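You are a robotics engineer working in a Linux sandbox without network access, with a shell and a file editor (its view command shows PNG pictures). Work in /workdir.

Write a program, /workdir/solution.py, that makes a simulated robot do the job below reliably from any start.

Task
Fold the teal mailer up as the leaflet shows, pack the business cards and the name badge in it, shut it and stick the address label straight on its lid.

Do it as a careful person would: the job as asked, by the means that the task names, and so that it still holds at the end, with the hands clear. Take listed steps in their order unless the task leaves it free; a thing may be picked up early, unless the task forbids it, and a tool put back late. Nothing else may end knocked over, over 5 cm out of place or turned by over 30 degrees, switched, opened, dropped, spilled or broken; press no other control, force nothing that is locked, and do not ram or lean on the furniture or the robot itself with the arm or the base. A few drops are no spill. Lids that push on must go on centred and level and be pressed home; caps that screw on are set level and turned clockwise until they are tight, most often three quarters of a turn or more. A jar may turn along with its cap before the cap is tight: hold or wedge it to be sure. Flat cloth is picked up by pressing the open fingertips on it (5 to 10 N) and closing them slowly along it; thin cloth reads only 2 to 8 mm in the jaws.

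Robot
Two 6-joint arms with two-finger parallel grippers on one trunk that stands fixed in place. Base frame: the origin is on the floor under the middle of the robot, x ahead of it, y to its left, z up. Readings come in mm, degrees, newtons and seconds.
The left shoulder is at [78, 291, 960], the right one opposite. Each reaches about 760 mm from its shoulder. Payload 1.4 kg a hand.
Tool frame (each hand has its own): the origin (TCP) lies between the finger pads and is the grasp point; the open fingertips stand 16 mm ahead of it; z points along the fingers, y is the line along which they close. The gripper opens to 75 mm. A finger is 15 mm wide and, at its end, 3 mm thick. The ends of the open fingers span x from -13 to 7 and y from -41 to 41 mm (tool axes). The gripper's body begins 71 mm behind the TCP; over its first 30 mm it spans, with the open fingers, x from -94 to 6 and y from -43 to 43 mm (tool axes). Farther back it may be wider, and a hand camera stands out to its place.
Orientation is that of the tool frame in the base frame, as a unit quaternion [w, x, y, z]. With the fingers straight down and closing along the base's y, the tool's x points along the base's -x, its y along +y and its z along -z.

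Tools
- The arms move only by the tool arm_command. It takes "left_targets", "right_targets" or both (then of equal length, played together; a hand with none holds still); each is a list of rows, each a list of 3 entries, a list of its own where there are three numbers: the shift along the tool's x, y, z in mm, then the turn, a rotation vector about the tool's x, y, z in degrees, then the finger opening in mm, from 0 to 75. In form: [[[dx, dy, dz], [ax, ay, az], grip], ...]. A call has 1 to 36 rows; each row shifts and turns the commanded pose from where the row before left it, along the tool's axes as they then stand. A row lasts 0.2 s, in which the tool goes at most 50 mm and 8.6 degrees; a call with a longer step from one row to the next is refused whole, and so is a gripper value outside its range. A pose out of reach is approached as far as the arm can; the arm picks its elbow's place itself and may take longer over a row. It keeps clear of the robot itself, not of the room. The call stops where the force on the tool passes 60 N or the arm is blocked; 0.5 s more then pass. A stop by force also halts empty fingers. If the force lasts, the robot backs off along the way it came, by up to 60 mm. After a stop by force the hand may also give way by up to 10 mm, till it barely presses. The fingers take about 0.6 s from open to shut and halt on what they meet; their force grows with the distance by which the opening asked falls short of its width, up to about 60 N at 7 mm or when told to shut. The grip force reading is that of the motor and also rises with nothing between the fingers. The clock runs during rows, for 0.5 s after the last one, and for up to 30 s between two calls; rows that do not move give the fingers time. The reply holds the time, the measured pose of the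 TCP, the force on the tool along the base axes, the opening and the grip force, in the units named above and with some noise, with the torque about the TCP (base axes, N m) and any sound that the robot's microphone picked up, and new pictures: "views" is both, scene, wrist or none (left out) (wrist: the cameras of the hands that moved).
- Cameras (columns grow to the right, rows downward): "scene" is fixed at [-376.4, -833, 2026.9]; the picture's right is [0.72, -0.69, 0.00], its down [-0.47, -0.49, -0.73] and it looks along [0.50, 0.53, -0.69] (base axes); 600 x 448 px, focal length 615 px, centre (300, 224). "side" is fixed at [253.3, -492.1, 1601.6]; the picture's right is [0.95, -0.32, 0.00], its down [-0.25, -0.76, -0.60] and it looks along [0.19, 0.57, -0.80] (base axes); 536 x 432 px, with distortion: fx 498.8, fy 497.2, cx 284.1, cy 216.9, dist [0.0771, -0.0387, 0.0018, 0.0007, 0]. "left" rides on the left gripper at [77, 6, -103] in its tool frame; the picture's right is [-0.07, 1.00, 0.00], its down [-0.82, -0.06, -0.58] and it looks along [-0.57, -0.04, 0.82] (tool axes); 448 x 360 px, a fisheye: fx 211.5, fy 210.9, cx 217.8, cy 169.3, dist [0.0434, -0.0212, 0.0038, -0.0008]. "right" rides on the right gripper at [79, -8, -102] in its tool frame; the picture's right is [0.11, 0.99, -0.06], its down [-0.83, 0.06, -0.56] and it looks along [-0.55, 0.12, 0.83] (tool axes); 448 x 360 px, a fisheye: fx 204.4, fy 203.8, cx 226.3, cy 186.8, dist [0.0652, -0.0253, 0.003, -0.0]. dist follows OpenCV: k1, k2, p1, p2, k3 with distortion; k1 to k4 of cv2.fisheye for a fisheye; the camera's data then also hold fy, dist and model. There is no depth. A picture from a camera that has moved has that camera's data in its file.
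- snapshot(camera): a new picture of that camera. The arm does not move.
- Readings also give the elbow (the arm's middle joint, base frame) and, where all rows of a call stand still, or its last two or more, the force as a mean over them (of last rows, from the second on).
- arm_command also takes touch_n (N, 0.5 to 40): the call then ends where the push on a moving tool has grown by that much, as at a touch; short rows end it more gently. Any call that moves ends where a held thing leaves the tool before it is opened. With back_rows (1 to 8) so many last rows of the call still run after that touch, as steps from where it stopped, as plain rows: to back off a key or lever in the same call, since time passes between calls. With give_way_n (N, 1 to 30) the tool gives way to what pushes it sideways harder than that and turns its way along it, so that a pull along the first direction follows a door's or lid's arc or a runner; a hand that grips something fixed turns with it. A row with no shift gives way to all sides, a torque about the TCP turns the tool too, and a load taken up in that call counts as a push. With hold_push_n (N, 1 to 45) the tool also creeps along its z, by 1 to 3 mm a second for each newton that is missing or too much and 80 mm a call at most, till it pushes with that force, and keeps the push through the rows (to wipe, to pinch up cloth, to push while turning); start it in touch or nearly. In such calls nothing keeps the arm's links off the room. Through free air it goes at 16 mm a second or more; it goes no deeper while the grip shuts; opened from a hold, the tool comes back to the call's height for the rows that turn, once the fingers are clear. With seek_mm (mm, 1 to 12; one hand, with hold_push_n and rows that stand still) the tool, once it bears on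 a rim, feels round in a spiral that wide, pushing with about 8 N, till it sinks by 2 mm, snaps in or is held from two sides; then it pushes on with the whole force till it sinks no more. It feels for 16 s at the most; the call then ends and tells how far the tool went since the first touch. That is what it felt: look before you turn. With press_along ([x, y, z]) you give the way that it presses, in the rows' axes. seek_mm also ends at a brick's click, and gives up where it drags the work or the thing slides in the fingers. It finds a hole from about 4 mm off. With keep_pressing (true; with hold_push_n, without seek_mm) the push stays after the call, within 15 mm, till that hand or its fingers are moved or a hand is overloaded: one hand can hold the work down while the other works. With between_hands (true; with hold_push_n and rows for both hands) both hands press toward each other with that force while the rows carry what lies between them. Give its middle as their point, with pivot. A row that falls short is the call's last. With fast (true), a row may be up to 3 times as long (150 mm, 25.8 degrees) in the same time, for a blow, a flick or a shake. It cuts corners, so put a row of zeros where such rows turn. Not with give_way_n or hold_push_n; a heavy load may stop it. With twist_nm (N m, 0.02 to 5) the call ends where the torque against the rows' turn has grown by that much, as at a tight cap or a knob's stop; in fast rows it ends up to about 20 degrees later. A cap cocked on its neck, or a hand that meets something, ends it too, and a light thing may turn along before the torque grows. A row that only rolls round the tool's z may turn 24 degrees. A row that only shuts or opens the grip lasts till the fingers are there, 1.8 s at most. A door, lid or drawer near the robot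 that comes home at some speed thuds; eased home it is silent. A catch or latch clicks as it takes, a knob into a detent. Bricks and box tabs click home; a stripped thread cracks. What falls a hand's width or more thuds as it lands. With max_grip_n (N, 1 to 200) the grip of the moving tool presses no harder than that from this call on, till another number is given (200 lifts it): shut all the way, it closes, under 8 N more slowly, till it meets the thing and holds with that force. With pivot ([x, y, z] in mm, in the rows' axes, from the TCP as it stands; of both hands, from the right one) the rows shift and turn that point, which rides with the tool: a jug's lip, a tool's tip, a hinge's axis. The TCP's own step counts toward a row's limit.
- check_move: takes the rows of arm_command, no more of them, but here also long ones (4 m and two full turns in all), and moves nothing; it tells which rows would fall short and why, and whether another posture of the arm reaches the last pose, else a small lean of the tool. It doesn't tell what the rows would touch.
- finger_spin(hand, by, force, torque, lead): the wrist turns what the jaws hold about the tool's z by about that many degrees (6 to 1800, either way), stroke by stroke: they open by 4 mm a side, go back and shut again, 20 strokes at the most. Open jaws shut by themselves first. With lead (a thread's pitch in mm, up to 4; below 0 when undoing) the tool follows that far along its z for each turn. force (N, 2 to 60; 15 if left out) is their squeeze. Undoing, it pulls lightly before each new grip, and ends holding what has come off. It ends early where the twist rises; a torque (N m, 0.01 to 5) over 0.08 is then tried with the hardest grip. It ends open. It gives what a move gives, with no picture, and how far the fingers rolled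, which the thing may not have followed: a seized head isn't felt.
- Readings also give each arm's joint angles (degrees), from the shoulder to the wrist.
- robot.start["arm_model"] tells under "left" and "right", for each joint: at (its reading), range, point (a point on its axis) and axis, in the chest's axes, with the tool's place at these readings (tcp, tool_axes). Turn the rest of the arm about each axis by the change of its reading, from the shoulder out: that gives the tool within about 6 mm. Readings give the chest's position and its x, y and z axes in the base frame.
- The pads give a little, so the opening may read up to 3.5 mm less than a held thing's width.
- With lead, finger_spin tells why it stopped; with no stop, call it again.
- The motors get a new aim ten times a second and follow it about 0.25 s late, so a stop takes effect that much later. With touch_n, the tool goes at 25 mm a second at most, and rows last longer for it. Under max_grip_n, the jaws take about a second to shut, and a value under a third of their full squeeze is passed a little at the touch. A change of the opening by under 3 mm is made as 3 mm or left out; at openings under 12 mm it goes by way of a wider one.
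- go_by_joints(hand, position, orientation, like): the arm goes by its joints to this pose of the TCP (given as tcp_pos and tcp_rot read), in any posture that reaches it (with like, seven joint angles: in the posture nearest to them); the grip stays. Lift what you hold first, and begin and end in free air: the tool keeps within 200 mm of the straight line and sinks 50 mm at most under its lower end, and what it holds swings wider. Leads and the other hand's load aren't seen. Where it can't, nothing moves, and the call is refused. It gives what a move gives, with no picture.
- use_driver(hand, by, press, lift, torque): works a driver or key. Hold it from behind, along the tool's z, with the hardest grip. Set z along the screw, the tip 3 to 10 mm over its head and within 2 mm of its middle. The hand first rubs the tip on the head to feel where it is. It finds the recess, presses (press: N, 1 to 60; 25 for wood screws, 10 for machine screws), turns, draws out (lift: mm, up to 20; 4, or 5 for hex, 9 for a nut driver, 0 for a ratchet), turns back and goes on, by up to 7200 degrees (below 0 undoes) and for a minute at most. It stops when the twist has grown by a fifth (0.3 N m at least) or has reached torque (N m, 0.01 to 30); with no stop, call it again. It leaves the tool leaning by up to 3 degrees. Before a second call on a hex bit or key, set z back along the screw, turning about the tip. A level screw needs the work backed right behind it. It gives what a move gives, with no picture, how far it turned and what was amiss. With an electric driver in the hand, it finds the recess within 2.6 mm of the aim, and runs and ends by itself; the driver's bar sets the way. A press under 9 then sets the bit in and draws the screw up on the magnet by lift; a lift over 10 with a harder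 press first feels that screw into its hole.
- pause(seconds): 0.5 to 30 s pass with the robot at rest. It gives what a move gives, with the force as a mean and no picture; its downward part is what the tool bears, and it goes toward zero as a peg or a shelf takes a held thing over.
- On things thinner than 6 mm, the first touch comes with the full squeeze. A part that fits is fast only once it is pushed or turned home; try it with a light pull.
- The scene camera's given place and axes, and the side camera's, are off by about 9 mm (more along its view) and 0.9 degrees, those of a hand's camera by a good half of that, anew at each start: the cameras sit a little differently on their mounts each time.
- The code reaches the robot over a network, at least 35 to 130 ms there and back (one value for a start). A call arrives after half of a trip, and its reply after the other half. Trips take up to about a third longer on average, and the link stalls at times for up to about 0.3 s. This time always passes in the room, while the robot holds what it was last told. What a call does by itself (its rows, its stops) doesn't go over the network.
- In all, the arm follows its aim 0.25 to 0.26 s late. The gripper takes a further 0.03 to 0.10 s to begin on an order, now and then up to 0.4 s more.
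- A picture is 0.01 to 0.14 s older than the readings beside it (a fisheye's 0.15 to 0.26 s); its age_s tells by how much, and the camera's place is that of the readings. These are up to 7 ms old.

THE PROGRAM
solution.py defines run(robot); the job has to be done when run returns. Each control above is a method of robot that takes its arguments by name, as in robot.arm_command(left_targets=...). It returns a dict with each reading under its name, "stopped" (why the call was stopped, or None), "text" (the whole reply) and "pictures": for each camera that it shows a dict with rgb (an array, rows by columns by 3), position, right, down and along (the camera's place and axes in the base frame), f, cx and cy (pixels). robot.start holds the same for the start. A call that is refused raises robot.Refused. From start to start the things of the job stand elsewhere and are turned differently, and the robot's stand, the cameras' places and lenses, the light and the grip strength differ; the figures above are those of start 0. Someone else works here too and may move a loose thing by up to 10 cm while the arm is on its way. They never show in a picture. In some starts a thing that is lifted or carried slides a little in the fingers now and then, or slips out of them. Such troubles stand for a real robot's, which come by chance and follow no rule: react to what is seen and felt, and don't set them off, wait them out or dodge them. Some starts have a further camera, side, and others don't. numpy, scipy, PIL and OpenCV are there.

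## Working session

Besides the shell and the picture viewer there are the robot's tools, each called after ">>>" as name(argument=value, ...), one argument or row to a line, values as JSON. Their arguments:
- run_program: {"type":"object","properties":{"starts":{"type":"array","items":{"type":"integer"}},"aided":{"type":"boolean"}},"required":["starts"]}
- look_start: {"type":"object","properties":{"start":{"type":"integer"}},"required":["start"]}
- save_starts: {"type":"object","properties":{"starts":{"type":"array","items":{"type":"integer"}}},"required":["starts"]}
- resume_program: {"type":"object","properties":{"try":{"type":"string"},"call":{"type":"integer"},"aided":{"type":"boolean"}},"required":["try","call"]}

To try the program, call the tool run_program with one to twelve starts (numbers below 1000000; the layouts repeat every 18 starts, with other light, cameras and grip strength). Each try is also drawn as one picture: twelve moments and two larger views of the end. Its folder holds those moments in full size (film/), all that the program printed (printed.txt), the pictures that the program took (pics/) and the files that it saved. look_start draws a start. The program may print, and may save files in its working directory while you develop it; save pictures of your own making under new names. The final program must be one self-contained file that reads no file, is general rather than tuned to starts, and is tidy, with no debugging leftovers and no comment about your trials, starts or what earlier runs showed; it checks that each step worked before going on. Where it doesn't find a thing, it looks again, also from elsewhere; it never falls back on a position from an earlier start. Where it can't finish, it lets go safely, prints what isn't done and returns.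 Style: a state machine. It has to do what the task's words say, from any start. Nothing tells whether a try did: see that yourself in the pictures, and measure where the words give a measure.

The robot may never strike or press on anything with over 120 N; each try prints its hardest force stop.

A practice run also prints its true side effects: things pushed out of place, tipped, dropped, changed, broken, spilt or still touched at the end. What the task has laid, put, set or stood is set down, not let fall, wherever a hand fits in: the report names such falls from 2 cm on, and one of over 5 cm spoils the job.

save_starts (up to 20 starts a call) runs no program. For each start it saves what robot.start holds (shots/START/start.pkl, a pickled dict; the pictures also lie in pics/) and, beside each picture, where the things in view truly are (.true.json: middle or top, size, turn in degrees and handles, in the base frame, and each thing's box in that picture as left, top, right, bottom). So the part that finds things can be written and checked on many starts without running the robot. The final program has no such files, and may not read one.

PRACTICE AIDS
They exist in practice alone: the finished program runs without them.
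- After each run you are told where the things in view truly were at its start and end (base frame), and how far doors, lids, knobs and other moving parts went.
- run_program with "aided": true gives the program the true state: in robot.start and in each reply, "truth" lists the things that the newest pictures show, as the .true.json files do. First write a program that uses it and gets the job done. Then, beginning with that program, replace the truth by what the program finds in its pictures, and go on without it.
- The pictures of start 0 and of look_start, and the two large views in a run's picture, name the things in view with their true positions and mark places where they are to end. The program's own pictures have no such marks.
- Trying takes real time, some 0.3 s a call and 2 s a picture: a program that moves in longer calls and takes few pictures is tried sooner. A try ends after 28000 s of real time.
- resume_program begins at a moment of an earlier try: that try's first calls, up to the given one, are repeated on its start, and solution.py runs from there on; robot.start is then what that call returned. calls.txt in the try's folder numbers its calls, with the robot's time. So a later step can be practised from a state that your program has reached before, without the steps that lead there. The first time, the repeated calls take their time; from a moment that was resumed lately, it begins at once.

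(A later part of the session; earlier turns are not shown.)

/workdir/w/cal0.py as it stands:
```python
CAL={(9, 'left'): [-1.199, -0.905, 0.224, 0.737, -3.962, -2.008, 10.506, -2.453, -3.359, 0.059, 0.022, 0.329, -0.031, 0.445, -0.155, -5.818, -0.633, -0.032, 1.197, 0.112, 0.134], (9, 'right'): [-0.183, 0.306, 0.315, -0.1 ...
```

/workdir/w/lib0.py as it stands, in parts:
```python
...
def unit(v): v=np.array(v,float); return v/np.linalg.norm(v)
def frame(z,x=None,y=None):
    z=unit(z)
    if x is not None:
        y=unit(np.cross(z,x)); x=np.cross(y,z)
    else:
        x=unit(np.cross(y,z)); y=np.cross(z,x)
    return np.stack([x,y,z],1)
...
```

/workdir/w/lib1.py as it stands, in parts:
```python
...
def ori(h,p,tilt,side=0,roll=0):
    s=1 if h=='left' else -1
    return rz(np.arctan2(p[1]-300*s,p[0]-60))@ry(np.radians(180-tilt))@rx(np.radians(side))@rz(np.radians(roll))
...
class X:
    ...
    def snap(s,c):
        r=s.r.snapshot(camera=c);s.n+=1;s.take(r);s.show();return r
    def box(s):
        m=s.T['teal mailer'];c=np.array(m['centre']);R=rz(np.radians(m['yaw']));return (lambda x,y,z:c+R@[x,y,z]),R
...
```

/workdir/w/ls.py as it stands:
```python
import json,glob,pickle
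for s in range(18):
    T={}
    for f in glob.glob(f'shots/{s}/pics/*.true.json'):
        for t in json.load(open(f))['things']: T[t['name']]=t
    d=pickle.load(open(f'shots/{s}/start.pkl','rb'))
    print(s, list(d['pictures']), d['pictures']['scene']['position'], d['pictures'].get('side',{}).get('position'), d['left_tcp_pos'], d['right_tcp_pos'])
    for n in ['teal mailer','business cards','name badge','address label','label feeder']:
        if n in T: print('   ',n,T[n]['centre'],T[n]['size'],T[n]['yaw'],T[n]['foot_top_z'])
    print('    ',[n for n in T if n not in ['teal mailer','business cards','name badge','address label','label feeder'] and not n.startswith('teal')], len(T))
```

```bash
cd /workdir; ls; ls w runs; cat w/lib0.py w/kin.py w/lib1.py w/mk.sh w/m.py
```

```text
pics
runs
shots
solution.py
start0
w
runs:
002_start12
003_start12
003_start5
003_start9
004_start12
005_start12
006_start12
007_start12
008_start12
009_start9
010_start12
011_start12

w:
a.png
b.png
c.png
cal0.py
fit0.pkl
fit0.py
geo.py
kin.py
lib0.py
lib1.py
ls.py
m.py
mk.sh
t1.py
t2.py
t3.py
t4.py
t5.py
t6.py
t7.py
t8.py
import numpy as np, cv2, pickle, time
from scipy.spatial.transform import Rotation as Rot
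np.set_printoptions(precision=1,suppress=True,linewidth=200)
def q2R(q): return Rot.from_quat([q[1],q[2],q[3],q[0]]).as_matrix()
def unit(v): v=np.array(v,float); return v/np.linalg.norm(v)
def frame(z,x=None,y=None):
    z=unit(z)
    if x is not None:
        y=unit(np.cross(z,x)); x=np.cross(y,z)
    else:
        x=unit(np.cross(y,z)); y=np.cross(z,x)
    return np.stack([x,y,z],1)
class B:
    def __init__(s,robot):
        s.r=robot; s.last=robot.start; s.log=[]
        s.p={h:np.array(s.last[h+'_tcp_pos'],float) for h in('left','right')}
        s.R={h:q2R(s.last[h+'_tcp_rot']) for h in('left','right')}
        s.g={h:75. for h in('left','right')}
    def rows(s,h,p,R,g,n):
        out=[];p0=s.p[h];R0=s.R[h];rv=Rot.from_matrix(R0.T@R).as_rotvec()
        for i in range(n):
            Ri=R0@Rot.from_rotvec(rv*i/n).as_matrix()
            out.append([list(map(float,Ri.T@(p-p0)/n)),list(map(float,np.degrees(rv)/n)),float(g)])
        s.p[h]=p;s.R[h]=R;s.g[h]=g
        return out
    def go(s,v=30,views='none',**k):
        T={}
        for h in('left','right'):
            if h in k:
                t=k.pop(h); T[h]=(s.p[h] if t[0] is None else np.array(t[0],float), s.R[h] if t[1] is None else t[1], s.g[h] if t[2] is None else t[2])
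        n=1
        for h,t in T.items():
            n=max(n,int(np.ceil(np.linalg.norm(t[0]-s.p[h])/v)),int(np.ceil(np.degrees(Rot.from_matrix(s.R[h].T@t[1]).magnitude())/8)))
        a={h+'_targets':s.rows(h,*t,n) for h,t in T.items()}
        s.last=r=s.r.arm_command(views=views,**a,**k)
        s.log.append(r)
        for h in T:
            print(h,'cmd',s.p[h],'err',np.array(r[h+'_tcp_pos'])-s.p[h],'rot',np.degrees(Rot.from_matrix(q2R(r[h+'_tcp_rot'])@s.R[h].T).as_rotvec()),'F',r[h+'_force'],'w',r[h+'_gripper_width'],r[h+'_joint angles'],r['stopped'])
        return r
    def snap(s,c):
        r=s.r.snapshot(camera=c); s.log.append(r); return r
import numpy as np
from scipy.spatial.transform import Rotation as Rot
L1,L2,A2,L3,L4,OX=264.,252.24,np.radians(13.76),74.0,166.3,44.0
LO=np.array([-148,-88,2,-88,2,-118.]);HI=np.array([173,118,175,88,178,118.])
def rz(a): c,s=np.cos(a),np.sin(a); return np.array([[c,-s,0],[s,c,0],[0,0,1]])
def ry(a): c,s=np.cos(a),np.sin(a); return np.array([[c,0,s],[0,1,0],[-s,0,c]])
def rx(a): c,s=np.cos(a),np.sin(a); return np.array([[1,0,0],[0,c,-s],[0,s,c]])
def fk(h,q,full=False):
    s=1 if h=='left' else -1; q=np.radians(q)
    p0=np.array([60,300*s,959.9]);R=rz(-s*q[0]);ax=[np.array([0,0,-s*1.]),R[:,1],R[:,1],R[:,1]]
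    p1=p0+20*R[:,0];p2=p1+L1*(R@ry(q[1]))[:,2];p3=p2+L2*(R@ry(q[1]+q[2]-A2))[:,2]
    R=R@ry(q[1]+q[2]+q[3]);p4=p3+L3*R[:,2];ax.append(-s*R[:,0])
    R=R@rx(-s*(q[4]-np.pi/2));ax.append(-s*R[:,2]);R=R@rz(-s*q[5])
    p=p4+L4*R[:,2]+OX*R[:,0]
    return (p,R,np.array([p0,p1,p2,p3,p4,p4]),np.array(ax)) if full else (p,R)
def ik(h,p,R):
    s=1 if h=='left' else -1
    w=p-L4*R[:,2]-OX*R[:,0]-[60,300*s,959.9];a=np.arctan2(w[1],w[0]);M=rz(a).T@R;z=M[:,2]
    phi=np.arctan2(z[0],z[2])%(2*np.pi);b=-np.arcsin(z[1]);c=np.arctan2(M[1,0],M[1,1])
    u=np.hypot(w[0],w[1])-20-L3*np.sin(phi);v=w[2]-L3*np.cos(phi);d=np.hypot(u,v)
    e=np.arccos(np.clip((d*d-L1*L1-L2*L2)/(2*L1*L2),-1,1));q1=np.arctan2(u,v)-np.arctan2(L2*np.sin(e),L1+L2*np.cos(e))
    q=np.degrees([-s*a,q1,e+A2,phi-q1-e-A2,np.pi/2-s*b,-s*c])
    return q,min((q-LO).min(),(HI-q).min(),(L1+L2-d))
def qof(r,h): return np.delete(r[h+'_joint angles'],2)
HANDS=('left','right')
def grav(h,p,R,P,A):
    ms=[(1.47,(P[1]+P[2])/2,1),(0.98,(P[2]+P[3])/2,2),(.47,P[4]*.8+P[3]*.2-A[4]*(1 if h=='left' else -1)*-50,3),(.4,P[4],4),(.75,p-44*R[:,0]-95*R[:,2],5)]
    return np.array([sum(-9.81e-3*m*(A[j][0]*(c[1]-P[j][1])-A[j][1]*(c[0]-P[j][0])) for m,c,k in ms if k>=j) for j in range(6)])
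def err(h,q,x):
    p,R,P,A=fk(h,q,True);tau=grav(h,p,R,P,A);x=np.array(x)
    d=x[:6].copy();d[1:5]+=x[9:13]*tau[1:5];d[3:5]+=x[19:21]*np.tanh(tau[3:5]/.1);d=np.radians(d)
    t=np.radians([x[13],x[14],0])
    return (np.cross(A,p-P)*d[:,None]).sum(0)+np.cross(t,p-P[0])+x[6:9]+sum(x[15+j]*unit(P[j+1]-P[j]) for j in range(4)),d@A+t
def ori(h,p,tilt,side=0,roll=0):
    s=1 if h=='left' else -1
    return rz(np.arctan2(p[1]-300*s,p[0]-60))@ry(np.radians(180-tilt))@rx(np.radians(side))@rz(np.radians(roll))
SHORT=lambda n:''.join(w[0] for w in n.split()[2:])
KP=np.array([80,80,80,10,10,10.])
def push(h,p,R,F):
    if not np.any(F): return p,R
    _,_,P,A=fk(h,ik(h,p,R)[0],True);d=np.cross(A,p+16*R[:,2]-P)@F/1000/KP
    return p+d@np.cross(A,p-P),Rot.from_rotvec(d@A).as_matrix()@R
class X:
    def __init__(s,robot,st,cmd=None):
        s.r=robot;s.last=robot.start;s.st=st;s.log=[];s.T={}
        s.c={h:(np.array(s.last[h+'_tcp_pos'],float),q2R(s.last[h+'_tcp_rot'])) for h in HANDS}
        s.g={h:75. for h in HANDS}
        if cmd: s.c={h:(np.array(cmd[h][:3]),Rot.from_rotvec(cmd[h][3:6]).as_matrix()) for h in HANDS};s.g={h:cmd[h][6] for h in HANDS}
        s.t={h:s.true(h,*s.c[h]) for h in HANDS};s.take(s.last);s.n=0;s.F={h:np.zeros(3) for h in HANDS}
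    def take(s,r):
        s.seen=[t['name'] for t in r.get('truth',[])]
        for t in r.get('truth',[]): s.T[t['name']]=t
    def true(s,h,p,R):
        d,w=err(h,ik(h,p,R)[0],CAL[s.st,h]);return p+d,Rot.from_rotvec(w).as_matrix()@R
    def read(s,h,p,R):
        a,b=p,R
        for i in range(3):
            d,w=err(h,ik(h,a,b)[0],CAL[s.st,h]);a,b=p-d,Rot.from_rotvec(-w).as_matrix()@R
        return a,b
    def tip(s,h):
        p,R=s.true(h,np.array(s.last[h+'_tcp_pos']),q2R(s.last[h+'_tcp_rot']));return p+16*R[:,2]
    def go(s,v=30,w=8,views='none',tag='',**k):
        # waypoints: (tip position, R, grip)
        W={h:k.pop(h) for h in HANDS if h in k};W={h:(x if isinstance(x,list) else [x]) for h,x in W.items()}
        rows={h:[] for h in W};mg={h:99 for h in W}
        for i in range(max(map(len,W.values()))):
            T={};n=1
            for h in W:
                p,R,g,F=(tuple(W[h][min(i,len(W[h])-1)])+((0,0,0),))[:4];F0=s.F[h];s.F[h]=np.array(F,float);p0,R0=s.t[h];p0=p0+16*R0[:,2]
                R=R0 if R is None else R;p=p0 if p is None else np.array(p,float);rv=Rot.from_matrix(R0.T@R).as_rotvec()
                if g is not None:s.g[h]=g
                T[h]=(p0,R0,p,rv,F0);n=max(n,int(np.ceil(np.linalg.norm(F-F0)/3)));s.t[h]=(p-16*R[:,2],R);n=max(n,int(np.ceil(np.linalg.norm(p-p0)/v)),int(np.ceil(np.degrees(np.linalg.norm(rv))/w)))
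            for h,(p0,R0,p,rv,F0) in T.items():
                for j in range(1,n+1):
                    R=R0@Rot.from_rotvec(rv*j/n).as_matrix();a,b=s.read(h,p0+(p-p0)*j/n-16*R[:,2],R);a,b=push(h,a,b,F0+(s.F[h]-F0)*j/n);a0,b0=s.c[h];mg[h]=min(mg[h],ik(h,a,b)[1])
                    rows[h].append([(b0.T@(a-a0)).tolist(),np.degrees(Rot.from_matrix(b0.T@b).as_rotvec()).tolist(),float(s.g[h])]);s.c[h]=(a,b)
        N=len(rows[h])
        for i in range(0,N,36):
            s.last=r=s.r.arm_command(views=views if i+36>=N else 'none',**{h+'_targets':rows[h][i:i+36] for h in W},**k);s.n+=1
            if r['stopped']: break
        s.take(r);s.log.append((r,dict(s.c),dict(s.F)))
        print('#%d'%s.n,tag,*['%s tip%s e%s F%s w%.1f%s'%(h[0],s.tip(h),s.tip(h)-s.t[h][0]-16*s.t[h][1][:,2],np.array(r[h+'_force']),r[h+'_gripper_width'],' MARGIN %.0f'%mg[h] if mg[h]<1 else '') for h in W],r['stopped'] or '',*[f'{k}: {r[k]}' for k in r if k not in s.r.start and 'allow' not in k and 'mean' not in k],end='' if views!='none' else '\n')
        if views!='none': s.show()
        open('cmds.txt','a').write('%d %r\n'%(s.n,{h:np.r_[s.c[h][0],Rot.from_matrix(s.c[h][1]).as_rotvec(),s.g[h]].round(5).tolist() for h in HANDS}))
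        if r['stopped'] or any('reach' in k for k in r): raise SystemExit
        return r
    def show(s):
        m=s.T['teal mailer'];print(' M',*map(int,m['centre']),int(m['yaw']),int(m['tilt']),' '.join('%s=%.0f'%(SHORT(n),s.T[n]['now']) for n in sorted(s.seen) if abs(s.T[n].get('now',0))>.5))
    def snap(s,c):
        r=s.r.snapshot(camera=c);s.n+=1;s.take(r);s.show();return r
    def box(s):
        m=s.T['teal mailer'];c=np.array(m['centre']);R=rz(np.radians(m['yaw']));return (lambda x,y,z:c+R@[x,y,z]),R
def run(robot):
    try: main(robot)
    except SystemExit: print('ABORT')
cd /workdir/w; cat lib0.py kin.py cal0.py lib1.py - > ../solution.py
#!/usr/bin/env python3
import sys,cv2,numpy as np,os
# m.py scale cols files...
sc=float(sys.argv[1]);cols=int(sys.argv[2]);ims=[]
for f in sys.argv[3:]:
    crop=None
    if ':' in f: f,c=f.split(':');crop=list(map(int,c.split(',')))
    im=cv2.imread(f)
    if crop: im=im[crop[1]:crop[3],crop[0]:crop[2]]
    im=(255*(im/max(1,np.percentile(im,99.5))).clip(0,1)**0.7).astype(np.uint8)
    im=cv2.resize(im,None,fx=sc,fy=sc,interpolation=cv2.INTER_CUBIC if sc>1 else cv2.INTER_AREA)
    cv2.putText(im,os.path.basename(f)[:-4],(3,14),0,.5,(0,255,255),1);ims.append(im)
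h=max(i.shape[0] for i in ims);w=max(i.shape[1] for i in ims)
W=np.zeros((h*((len(ims)+cols-1)//cols),w*cols,3),np.uint8)
for k,i in enumerate(ims): W[k//cols*h:k//cols*h+i.shape[0],k%cols*w:k%cols*w+i.shape[1]]=i
cv2.imwrite(os.environ.get('O','/workdir/w/a.png'),W)
```

```bash
cd /workdir; cat w/geo.py w/fit0.py w/cal0.py; sed -n '/^def main/,$p' solution.py
```

```text
import numpy as np, cv2, pickle, json, glob
def project(cam,P):
    P=np.asarray(P,float); sh=P.shape[:-1]; P=P.reshape(-1,3)
    d=P-np.array(cam['position']); x=d@np.array(cam['right']); y=d@np.array(cam['down']); z=d@np.array(cam['along'])
    fx=cam['f']; fy=cam.get('fy',fx); m=cam.get('model')
    if m=='fisheye':
        r=np.hypot(x,y)+1e-9; th=np.arctan2(r,z); k=cam['dist']; t2=th*th
        td=th*(1+t2*(k[0]+t2*(k[1]+t2*(k[2]+t2*k[3])))); u=x/r*td; v=y/r*td
    else:
        z=np.maximum(z,1e-3); u=x/z; v=y/z
        if m:
            k1,k2,p1,p2,k3=cam['dist']; r2=np.minimum(u*u+v*v,1.5); s=1+r2*(k1+r2*(k2+r2*k3))
            u,v=u*s+2*p1*u*v+p2*(r2+2*u*u), v*s+p1*(r2+2*v*v)+2*p2*u*v
    return np.stack([fx*u+cam['cx'],fy*v+cam['cy']],-1).reshape(sh+(2,))
def ortho(cam,O,ex,ey,w,h,interp=cv2.INTER_CUBIC):
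    j,i=np.meshgrid(np.arange(w),np.arange(h))
    P=np.array(O,float)+j[...,None]*np.array(ex,float)+i[...,None]*np.array(ey,float)
    uv=project(cam,P).astype(np.float32)
    return cv2.remap(cam['rgb'],uv[...,0],uv[...,1],interp)
def load(s):
    T={}
    for f in glob.glob(f'/workdir/shots/{s}/pics/*.true.json'):
        for t in json.load(open(f))['things']: T[t['name']]=t
    return pickle.load(open(f'/workdir/shots/{s}/start.pkl','rb')),T
def save(n,im): cv2.imwrite(n,im[...,::-1] if im.ndim==3 else im)
from kin import *; from lib0 import *; from geo import *
from scipy.ndimage import map_coordinates as mc
half=[(0,-102.7),(7,-105.7),(10,-112.7),(98.4,-112.7),(98.4,-111.3),(122,-109.5),(146.7,-95.5),(146.7,-60),(144,-57.5),(100,-57.5),(100,-55),(158.8,-55),(158.8,-53),(220.3,-49),(220.3,49),(158.8,53),(158.8,55),(100,55),(100,57.5),(144,57.5),(146.7,60),(146.7,95.5),(122,109.5),(98.4,111.3),(92.6,112.8),(92.6,115.5),(104,118),(116,126),(128,140),(140,158),(140,198.5),(92.6,216),(92.6,220.7),(87,220.7),(87,252),(85,261),(78,269),(68,272.5),(0,272.5)]
poly=np.array(half+[(-x,y) for x,y in half[-2:0:-1]])
def samples(poly,step=4):
    P=[];N=[]
    for a,b in zip(poly,np.roll(poly,-1,0)):
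        L=np.linalg.norm(b-a);n=int(L/step)
        if L<7: continue
        for t in (np.arange(n)+.5)/n:
            p=a+t*(b-a)
            if 54<abs(p[1])<58.5 and abs(p[0])<150: continue
            P.append(p);N.append(np.array([b[1]-a[1],a[0]-b[0]])/L)
    return np.c_[P,np.zeros(len(P))],np.c_[N,np.zeros(len(P))]
SP,SN=samples(poly)
def teal(rgb):
    f=cv2.GaussianBlur(rgb.astype(np.float32),(0,0),.6)+6
    return np.log(f[...,1]*.6+f[...,2]*.4)-np.log(f[...,0])
def camT(c): return np.array(c['position']),Rot.from_matrix(np.stack([c['right'],c['down'],c['along']],1)).as_matrix()
def withT(c,p,R): return dict(c,position=p,right=R[:,0],down=R[:,1],along=R[:,2])
def fit(c,Mp,MR):
    p,R=camT(c);P=Mp+SP@MR.T;N=SN@MR.T;t=teal(c['rgb']);g=c['rgb'][...,0].astype(np.float32)
    H,W=t.shape
    for rad in(40,30,20,14,9,5,3,3):
        cc=withT(c,p,R);uv=project(cc,P);n=project(cc,P+np.cross([0,0,1],N))-uv;n=np.c_[n[:,1],-n[:,0]];n/=np.linalg.norm(n,axis=1)[:,None]
        n*=np.sign(((project(cc,P+N)-uv)*n).sum(1))[:,None]
        s=np.arange(-rad-2,rad+2.01,.5);X=uv[:,None]+s[None,:,None]*n[:,None]
        T=mc(t,[X[...,1],X[...,0]],order=1);G=mc(g,[X[...,1],X[...,0]],order=1)
        d=(G[:,5:-3]-G[:,3:-5])*(T[:,:-8]>.4)*(T[:,8:]<.3)*(G[:,8:]>G[:,:-8]*1.6)
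        k=d.argmax(1);i=np.arange(len(k));ok=(d[i,k]>8)&(k>0)&(k<d.shape[1]-1)
        e=G[:,5:-3]-G[:,3:-5];k=k.clip(1,d.shape[1]-2);a,b,cn=e[i,k-1],e[i,k],e[i,k+1]
        off=s[4:-4][k]+.5*np.clip(.5*(a-cn)/np.minimum(a-2*b+cn,-1e-3),-1,1)
        if ok.sum()<30: return None
        tgt=(uv+off[:,None]*n)[ok];nn=n[ok];PP=P[ok]
        for it in range(5):
            f=lambda x:((project(withT(c,p+x[:3],Rot.from_rotvec(x[3:]/200).as_matrix()@R),PP)-tgt)*nn).sum(1)
            r=f(np.zeros(6));J=np.stack([(f(np.eye(6)[j]*.01)-r)/.01 for j in range(6)],1)
            w=1/(1+(r/max(rad/6,.4))**2);Hs=J.T@(J*w[:,None])
            x=-np.linalg.solve(Hs+np.diag([1,1,1,0,0,0])*(rad>10)*50+1e-3*np.eye(6),J.T@(w*r));p=p+x[:3];R=Rot.from_rotvec(x[3:]/200).as_matrix()@R
    return p,R,ok.sum(),np.median(abs(r)),Hs,(PP,tgt,nn,np.where(ok)[0])
CEN={'teal mailer':(0,0),'lid':(0,166.7),'tuck flap':(0,246.5),'back wall':(0,83.9),'front wall':(0,-83.9)}
for sd,sg in(('left',-1),('right',1)):
    for n,(x,y) in {'lid wing':(114.2,168.2),'back ear':(122.6,82.4),'front ear':(122.6,-82.4),'outer wall':(129.8,0),'wall top':(161.2,0),'inner wall':(192,0)}.items(): CEN[sd+' '+n]=(sg*x,y)
def flatpose(truths):
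    A=[];Bq=[]
    for t in truths:
        n=t['name'].replace('teal mailer ','')
        if n in CEN: A.append(CEN[n]);Bq.append(t['centre'])
    A=np.array(A);Bq=np.array(Bq);a=(A-A.mean(0))@[1,1j];b=(Bq-Bq.mean(0))[:,:2]@[1,1j];R=rz(np.angle((b*a.conj()).sum()))
    return Bq.mean(0)-R@np.r_[A.mean(0),0],R
if __name__=='__main__':
  res={}
  for s in (9,12,5):
    first,out=pickle.load(open(f'../runs/003_start{s}/log.pkl','rb'));res[s]=[]
    key=[str([t['centre'] for t in o[4]['truth'] if t['name']=='teal mailer']) for o in out]
    for i,(h,p,R,r1,r) in enumerate(out):
        if key[i]=='[]': continue
        Mp,MR=flatpose([t for o,k in zip(out,key) if k==key[i] for t in o[4]['truth']]);c=r['pictures'][h];f=fit(c,Mp,MR)
        if f is None: continue
        p0,R0=camT(c)
        if i%8==0: print(s,h,qof(r,h),f[2],round(f[3],2),f[0]-p0,np.degrees(Rot.from_matrix(f[1]@R0.T).as_rotvec()),'tip',f[0]+f[1]@R0.T@(r[h+'_tcp_pos']-p0)-r[h+'_tcp_pos'])
        res[s].append((i,h,Mp,MR,f))
  pickle.dump(res,open('fit0.pkl','wb'))
CAL={(9, 'left'): [-1.199, -0.905, 0.224, 0.737, -3.962, -2.008, 10.506, -2.453, -3.359, 0.059, 0.022, 0.329, -0.031, 0.445, -0.155, -5.818, -0.633, -0.032, 1.197, 0.112, 0.134], (9, 'right'): [-0.183, 0.306, 0.315, -0.137, -0.654, -2.796, 6.66, 3.094, -1.296, 0.017, 0.061, 0.279, -0.183, -0.431, -0.868, -0.19, -1.844, -1.723, -1.599, 0.07, 0.145], (12, 'left'): [0.39, 1.609, -0.539, -0.238, 0.42, -2.885, 5.946, -5.451, -3.75, -0.012, 0.055, 0.122, -0.043, 0.413, -1.419, -6.145, -0.996, -2.27, -1.702, 0.052, 0.156], (12, 'right'): [0.198, 1.294, -0.919, -0.035, 0.883, 1.022, 2.835, 4.449, -3.018, 0.005, 0.08, 0.275, 0.267, -0.325, -1.338, -3.818, -1.597, -1.265, -2.664, 0.122, 0.087], (5, 'left'): [0.467, -0.11, 0.34, -0.119, 0.852, 1.878, 11.669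, -3.88, -1.337, 0.043, 0.046, 0.294, -0.209, 0.444, -0.915, -7.588, -2.545, -0.341, 1.274, 0.28, 0.151], (5, 'right'): [-0.472, 1.753, -1.657, 2.938, -1.353, -1.336, 10.609, 1.97, -3.61, -0.016, 0.085, 0.21, -0.401, -0.791, -0.943, -0.253, -1.339, -1.999, -3.862, 0.107, 0.14]}
def main(robot):
    b=X(robot,12);P,MR=b.box()
    p=P(60,0,0);Rr=ori('right',p,35,0,0);Rr=MR@frame([-.8,0,-1],y=[0,1,0]);Rr=MR@frame([-.8,0,-1],x=[1,0,0])
    b.go(right=([300,-250,930],ori('right',[300,-250],10),60),left=([300,220,930],ori('left',[260,220],10),75));b.go(right=(P(30,20,20),Rr,60))
    b.go(right=[(P(30,20,3),Rr,60),(None,None,60,(0,0,-18))],v=4)
    go=lambda w,**k:b.go(left=w,**k)
    Rl=MR@frame([.4,.1,-1],x=[-1,0,0]);g=40;o=MR@unit([0,1,.1])*g/2;x=-30;F=7
    go((P(x,-120,20)+o,Rl,g),views='wrist');P,MR=b.box()
    go([(P(x,-120,-1)+o,Rl,g),(None,None,g,(0,0,-2))],v=4)
    go([(P(x,-113,-1)+o,Rl,g,MR@(0,F,-2))],v=2,views='wrist')
    def arc(a,r=58,f=0,t=0):
        c,s=np.cos(np.radians(a)),np.sin(np.radians(a));return (P(x,-55-r*c,r*s)+o,Rl,g,MR@(0,f*c+t*s,-f*s+t*c))
    for a,f in((8,7),(16,7),(25,6),(35,4),(45,3)): go(arc(a,58,f),v=2,views='wrist')
    go((P(x,-125,35)+o,Rl,g),views='wrist',v=5)
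    go([(P(x,-120,5)+o,Rl,g),(P(x,-108,10)+o,Rl,g),(P(x,-90,30)+o,Rl,g),(P(x,-70,40)+o,Rl,g)],views='wrist',v=4)
    for y in(-70,-55,-40,-25,-10):
        go((P(x,y,40)+o,Rl,g),views='both',v=5)
        go((P(x,-110,35)+o,Rl,75),views='wrist',v=5)
    robot.pause(seconds=30);b.snap('left')
    go((P(x,-10,40)+o,Rl,g),views='both',v=5)
    robot.pause(seconds=20);b.snap('left')
    go((P(x,-110,35)+o,Rl,75),views='wrist',v=5)
```

```bash
cd /workdir; ls runs/011_start12/pics runs/010_start12/pics start0/pics; cat runs/010_start12/printed.txt; python3 w/m.py 1.5 2 start0/pics/000_side.png runs/011_start12/film/$(ls runs/011_start12/film | tail -1)
```

```text
runs/010_start12/pics:
000_left.json
000_left.png
000_right.json
000_right.png
000_scene.json
000_scene.png
000_side.json
000_side.png
005_left.json
005_left.png
007_left.json
007_left.png
009_left.json
009_left.png
010_left.json
010_left.png
011_left.json
011_left.png
012_left.json
012_left.png
014_left.json
014_left.png
015_left.json
015_left.png
017_left.json
017_left.png
019_left.json
019_left.png
020_left.json
020_left.png
021_left.json
021_left.png
022_left.json
022_left.png
024_left.json
024_left.png
025_left.json
025_left.png
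027_left.json
027_left.png
029_left.json
029_left.png
030_left.json
030_left.png
031_left.json
031_left.png
032_left.json
032_left.png
034_left.json
034_left.png

runs/011_start12/pics:
000_left.json
000_left.png
000_right.json
000_right.png
000_scene.json
000_scene.png
000_side.json
000_side.png
005_left.json
005_left.png
008_left.json
008_left.png
009_left.json
009_left.png
011_left.json
011_left.png
012_left.json
012_left.png
013_left.json
013_left.png
015_left.json
015_left.png
016_left.json
016_left.png
017_left.json
017_left.png
019_left.json
019_left.png
019_scene.json
019_scene.png
020_left.json
020_left.png
021_left.json
021_left.png
021_scene.json
021_scene.png
022_left.json
022_left.png
023_left.json
023_left.png
023_scene.json
023_scene.png
024_left.json
024_left.png
025_left.json
025_left.png
025_scene.json
025_scene.png
026_left.json
026_left.png
027_left.json
027_left.png
027_scene.json
027_scene.png
028_left.json
028_left.png
031_left.json
031_left.png
032_left.json
032_left.png
032_scene.json
032_scene.png
035_left.json
035_left.png
036_left.json
036_left.png

start0/pics:
000_left.json
000_left.png
000_right.json
000_right.png
000_scene.json
000_scene.png
000_side.json
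000_side.png
#1  l tip[299.4 218.5 929.4] e[-0.6 -1.5 -0.6] F[ 1.1 -1.2  0.1] w75.0 r tip[ 298.8 -251.2  931.5] e[-1.2 -1.2  1.5] F[-1.8 -1.1 -1.2] w60.0 
#2  r tip[425.8 -75.4 778.4] e[-2.  -1.6  0.4] F[-2.3 -1.3  0.2] w60.0 
#3  r tip[424.7 -75.4 758.1] e[-3.1 -1.7 -2.9] F[-2.1 -0.4 17.9] w60.0 
#4  l tip[403.2 171.6 782.9] e[-3.2  0.3 -1.4] F[-2.1  0.2  1.1] w75.0  M 423 -19 758 -85 0 
#5  l tip[405.5 171.2 761.2] e[-0.9 -0.2 -2.1] F[-2.   0.4  1.1] w75.0 
#6  l tip[406.7 158.2 763.1] e[-0.3 -5.2 -0.2] F[0.6 5.  0.9] w75.0  M 423 -19 758 -85 0 
#7  l tip[406.5 157.8 766.4] e[-0.6 -5.4 -1.8] F[-0.3  4.5 -0.6] w75.0  M 423 -19 758 -85 0 low=2
#8  l tip[406.6 158.  769.3] e[-0.5 -5.  -4. ] F[0.1 4.5 0.1] w75.0  M 423 -19 758 -85 0 liw=1 low=2 lwt=2
#9  l tip[406.6 157.4 775.2] e[-0.5 -4.9 -5.1] F[0.9 2.6 0.1] w75.0  M 423 -19 758 -85 0 liw=4 low=2 lwt=4
#10  l tip[406.8 153.6 787.5] e[-0.5 -6.5 -4.7] F[ 0.2  4.  -0.4] w75.0  M 423 -19 758 -85 0 liw=11 low=1 lwt=11
#11  l tip[404.  176.3 792.7] e[-1.7 -2.  -1.6] F[-1.   0.2 -0.1] w75.0  M 423 -19 758 -85 0 
#12  l tip[406.1 171.6 782.7] e[-0.3  0.7  2.1] F[-1.5  1.8  0.2] w75.0  M 423 -19 758 -85 0 
#13  l tip[404.8 173.5 757.3] e[-1.6  2.7 -2.3] F[-3.1  1.5  2.1] w75.0 
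#14  l tip[407.1 156.3 759.4] e[ 0.  -6.6 -0.3] F[-3.8  9.   1.6] w75.0  M 423 -19 758 -85 0 
#15  l tip[407.1 156.2 759.6] e[ 0.  -6.6 -5. ] F[ 0.2  8.6 -0.6] w75.0  M 423 -19 758 -85 0 
#16  l tip[407.3 156.  761.9] e[ 0.2 -6.6 -7.8] F[ 1.3  7.4 -0.5] w75.0  M 423 -19 758 -85 0 low=1
#17  l tip[407.2 156.3 767.7] e[ 0.  -5.5 -8.9] F[-0.3  6.9 -0.1] w75.0  M 423 -19 758 -85 0 liw=1 low=3 lwt=1
#18  l tip[407.5 152.3 781.7] e[ 0.1 -7.3 -7. ] F[-0.6  7.7 -0.1] w75.0  M 423 -19 758 -85 0 liw=12 lwt=11
#19  l tip[403.9 178.7 786.6] e[-1.9  0.8 -4. ] F[ 1.7 -0.7 -0.5] w75.0  M 423 -19 758 -85 0 
#20  l tip[403.4 173.4 784.3] e[-2.8  1.1 -4.4] F[ 1.3 -0.7  0.3] w75.0  M 423 -19 758 -85 0 
#21  l tip[404.8 173.7 766.6] e[-1.4  1.3 -1.2] F[1.4 0.7 3.6] w74.9 
#22  l tip[405.3 158.8 768. ] e[-1.6 -5.5  0.2] F[1.9 4.6 1.6] w75.0  M 423 -19 758 -85 0 
#23  l tip[405.2 158.6 768.5] e[-1.7 -5.7 -4.3] F[ 0.6  4.6 -0.4] w75.0  M 423 -19 758 -85 0 
#24  l tip[405.1 158.5 774.4] e[-1.8 -5.5 -3.3] F[0.2 3.1 0. ] w75.0  M 423 -19 758 -85 0 liw=2 low=1 lwt=2
#25  l tip[404.2 141.6 785.5] e[ -2.9 -21.8   0.7] F[-0.4  0.2 -1.5] w75.0  M 423 -19 758 -85 0 liw=1 lwt=1
#26  l tip[409.2 138.  795.5] e[  1.9 -23.1  -1.3] F[ 0.6 -0.3 -0.3] w75.0  M 423 -19 758 -85 0 liw=1 lwt=1
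#27  l tip[402.4 178.6 794.9] e[-3.3 -0.7 -3.9] F[ 0.3 -0.3  1.2] w75.0  M 423 -19 758 -85 0 liw=1 lwt=1
```

View /workdir/w/a.png

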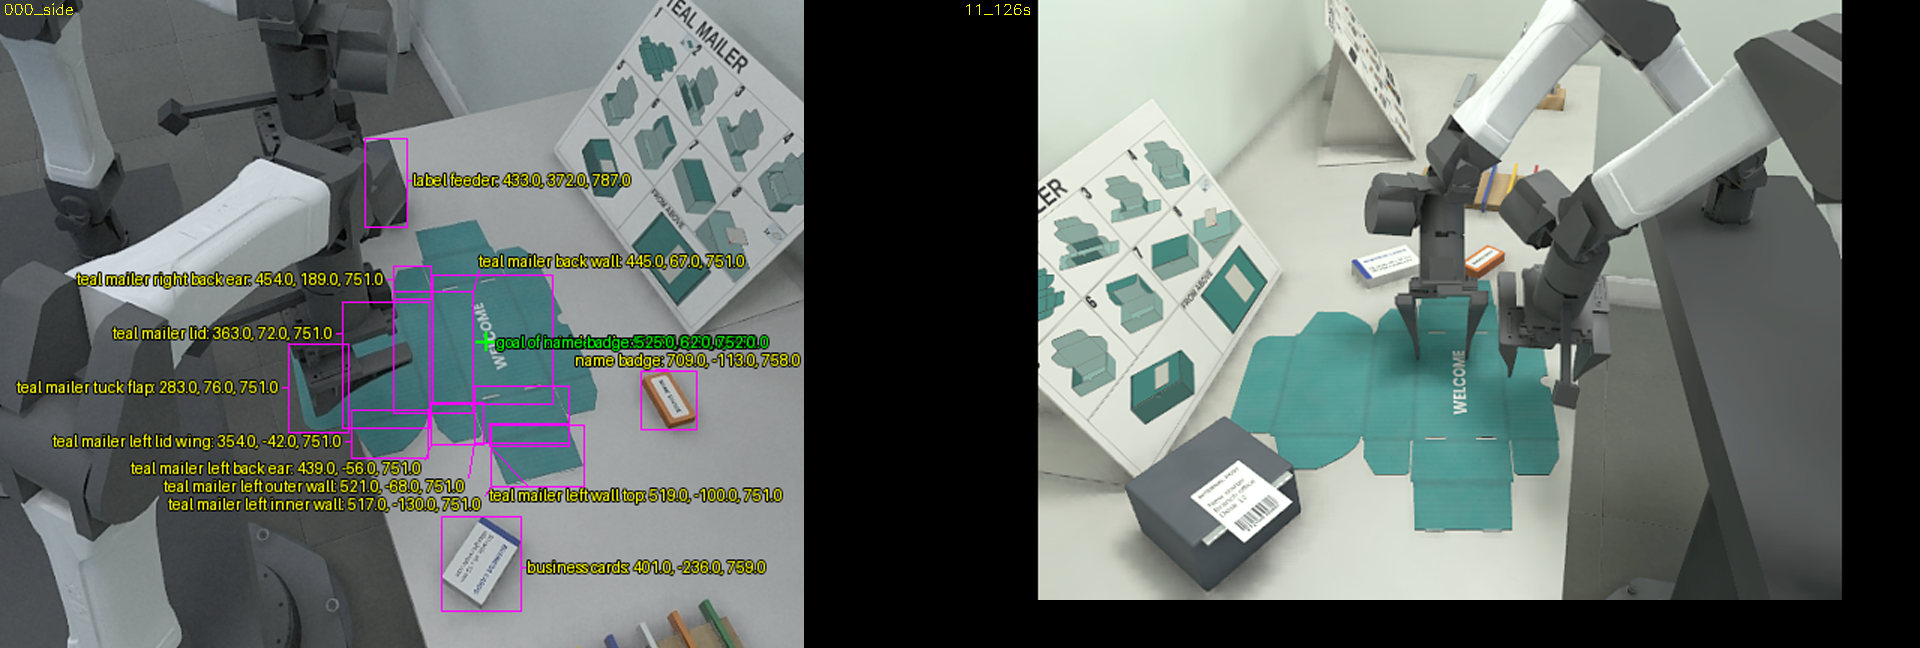

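```bash
cd /workdir/w; python3 ls.py; sh mk.sh <<'E'
def which(robot):
    m=[t for t in robot.start['truth'] if t['name']=='teal mailer'][0]
    return {-85:12,-92:9,-95:5}[round(m['yaw'])]
def main(robot):
    st=which(robot);b=X(robot,st);P,MR=b.box()
    Rr=MR@frame([-.7,0.2,-1],x=[1,0,0])
    b.go(right=([300,-250,930],ori('right',[300,-250],10),60),left=([300,220,930],ori('left',[260,220],10),75));b.go(right=(P(70,10,30),Rr,60))
    b.go(right=[(P(70,10,3),Rr,60),(None,None,60,(0,0,-20))],v=4)
    go=lambda w,**k:b.go(left=w,**k)
    le=.1
    Rl=MR@frame([0,le,-1],x=[-1,0,0]);g=75;o=MR@unit([0,1,le])*g/2;x=-70;F=6
    go((P(x,-120,30)+o,Rl,g),views='wrist');P,MR=b.box()
    go([(P(x,-120,-1)+o,Rl,g),(None,None,g,(0,0,-3))],v=4)
    go([(P(x,-113,-1)+o,Rl,g,MR@(0,F+2,-3)),(None,None,g,MR@(0,F,0))],v=2,views='wrist')
    def arc(a,r=58,f=0,t=0):
        c,s=np.cos(np.radians(a)),np.sin(np.radians(a));return (P(x,-55-r*c,r*s)+o,Rl,g,MR@(0,f*c+t*s,-f*s+t*c))
    for a,f in((10,6),(20,6),(30,6),(40,6),(50,5),(60,4),(70,4)): go(arc(a,58,f,min(a/20,1.5)),v=2,views='wrist')
    go(arc(70,75),views='wrist',v=5)
    robot.pause(seconds=10);b.snap('left')
E
```

```text
Traceback (most recent call last):
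  File "/workdir/w/ls.py", line 6, in <module>
    d=pickle.load(open(f'shots/{s}/start.pkl','rb'))
                  ~~~~^^^^^^^^^^^^^^^^^^^^^^^^^^^^^
FileNotFoundError: [Errno 2] No such file or directory: 'shots/0/start.pkl'
```

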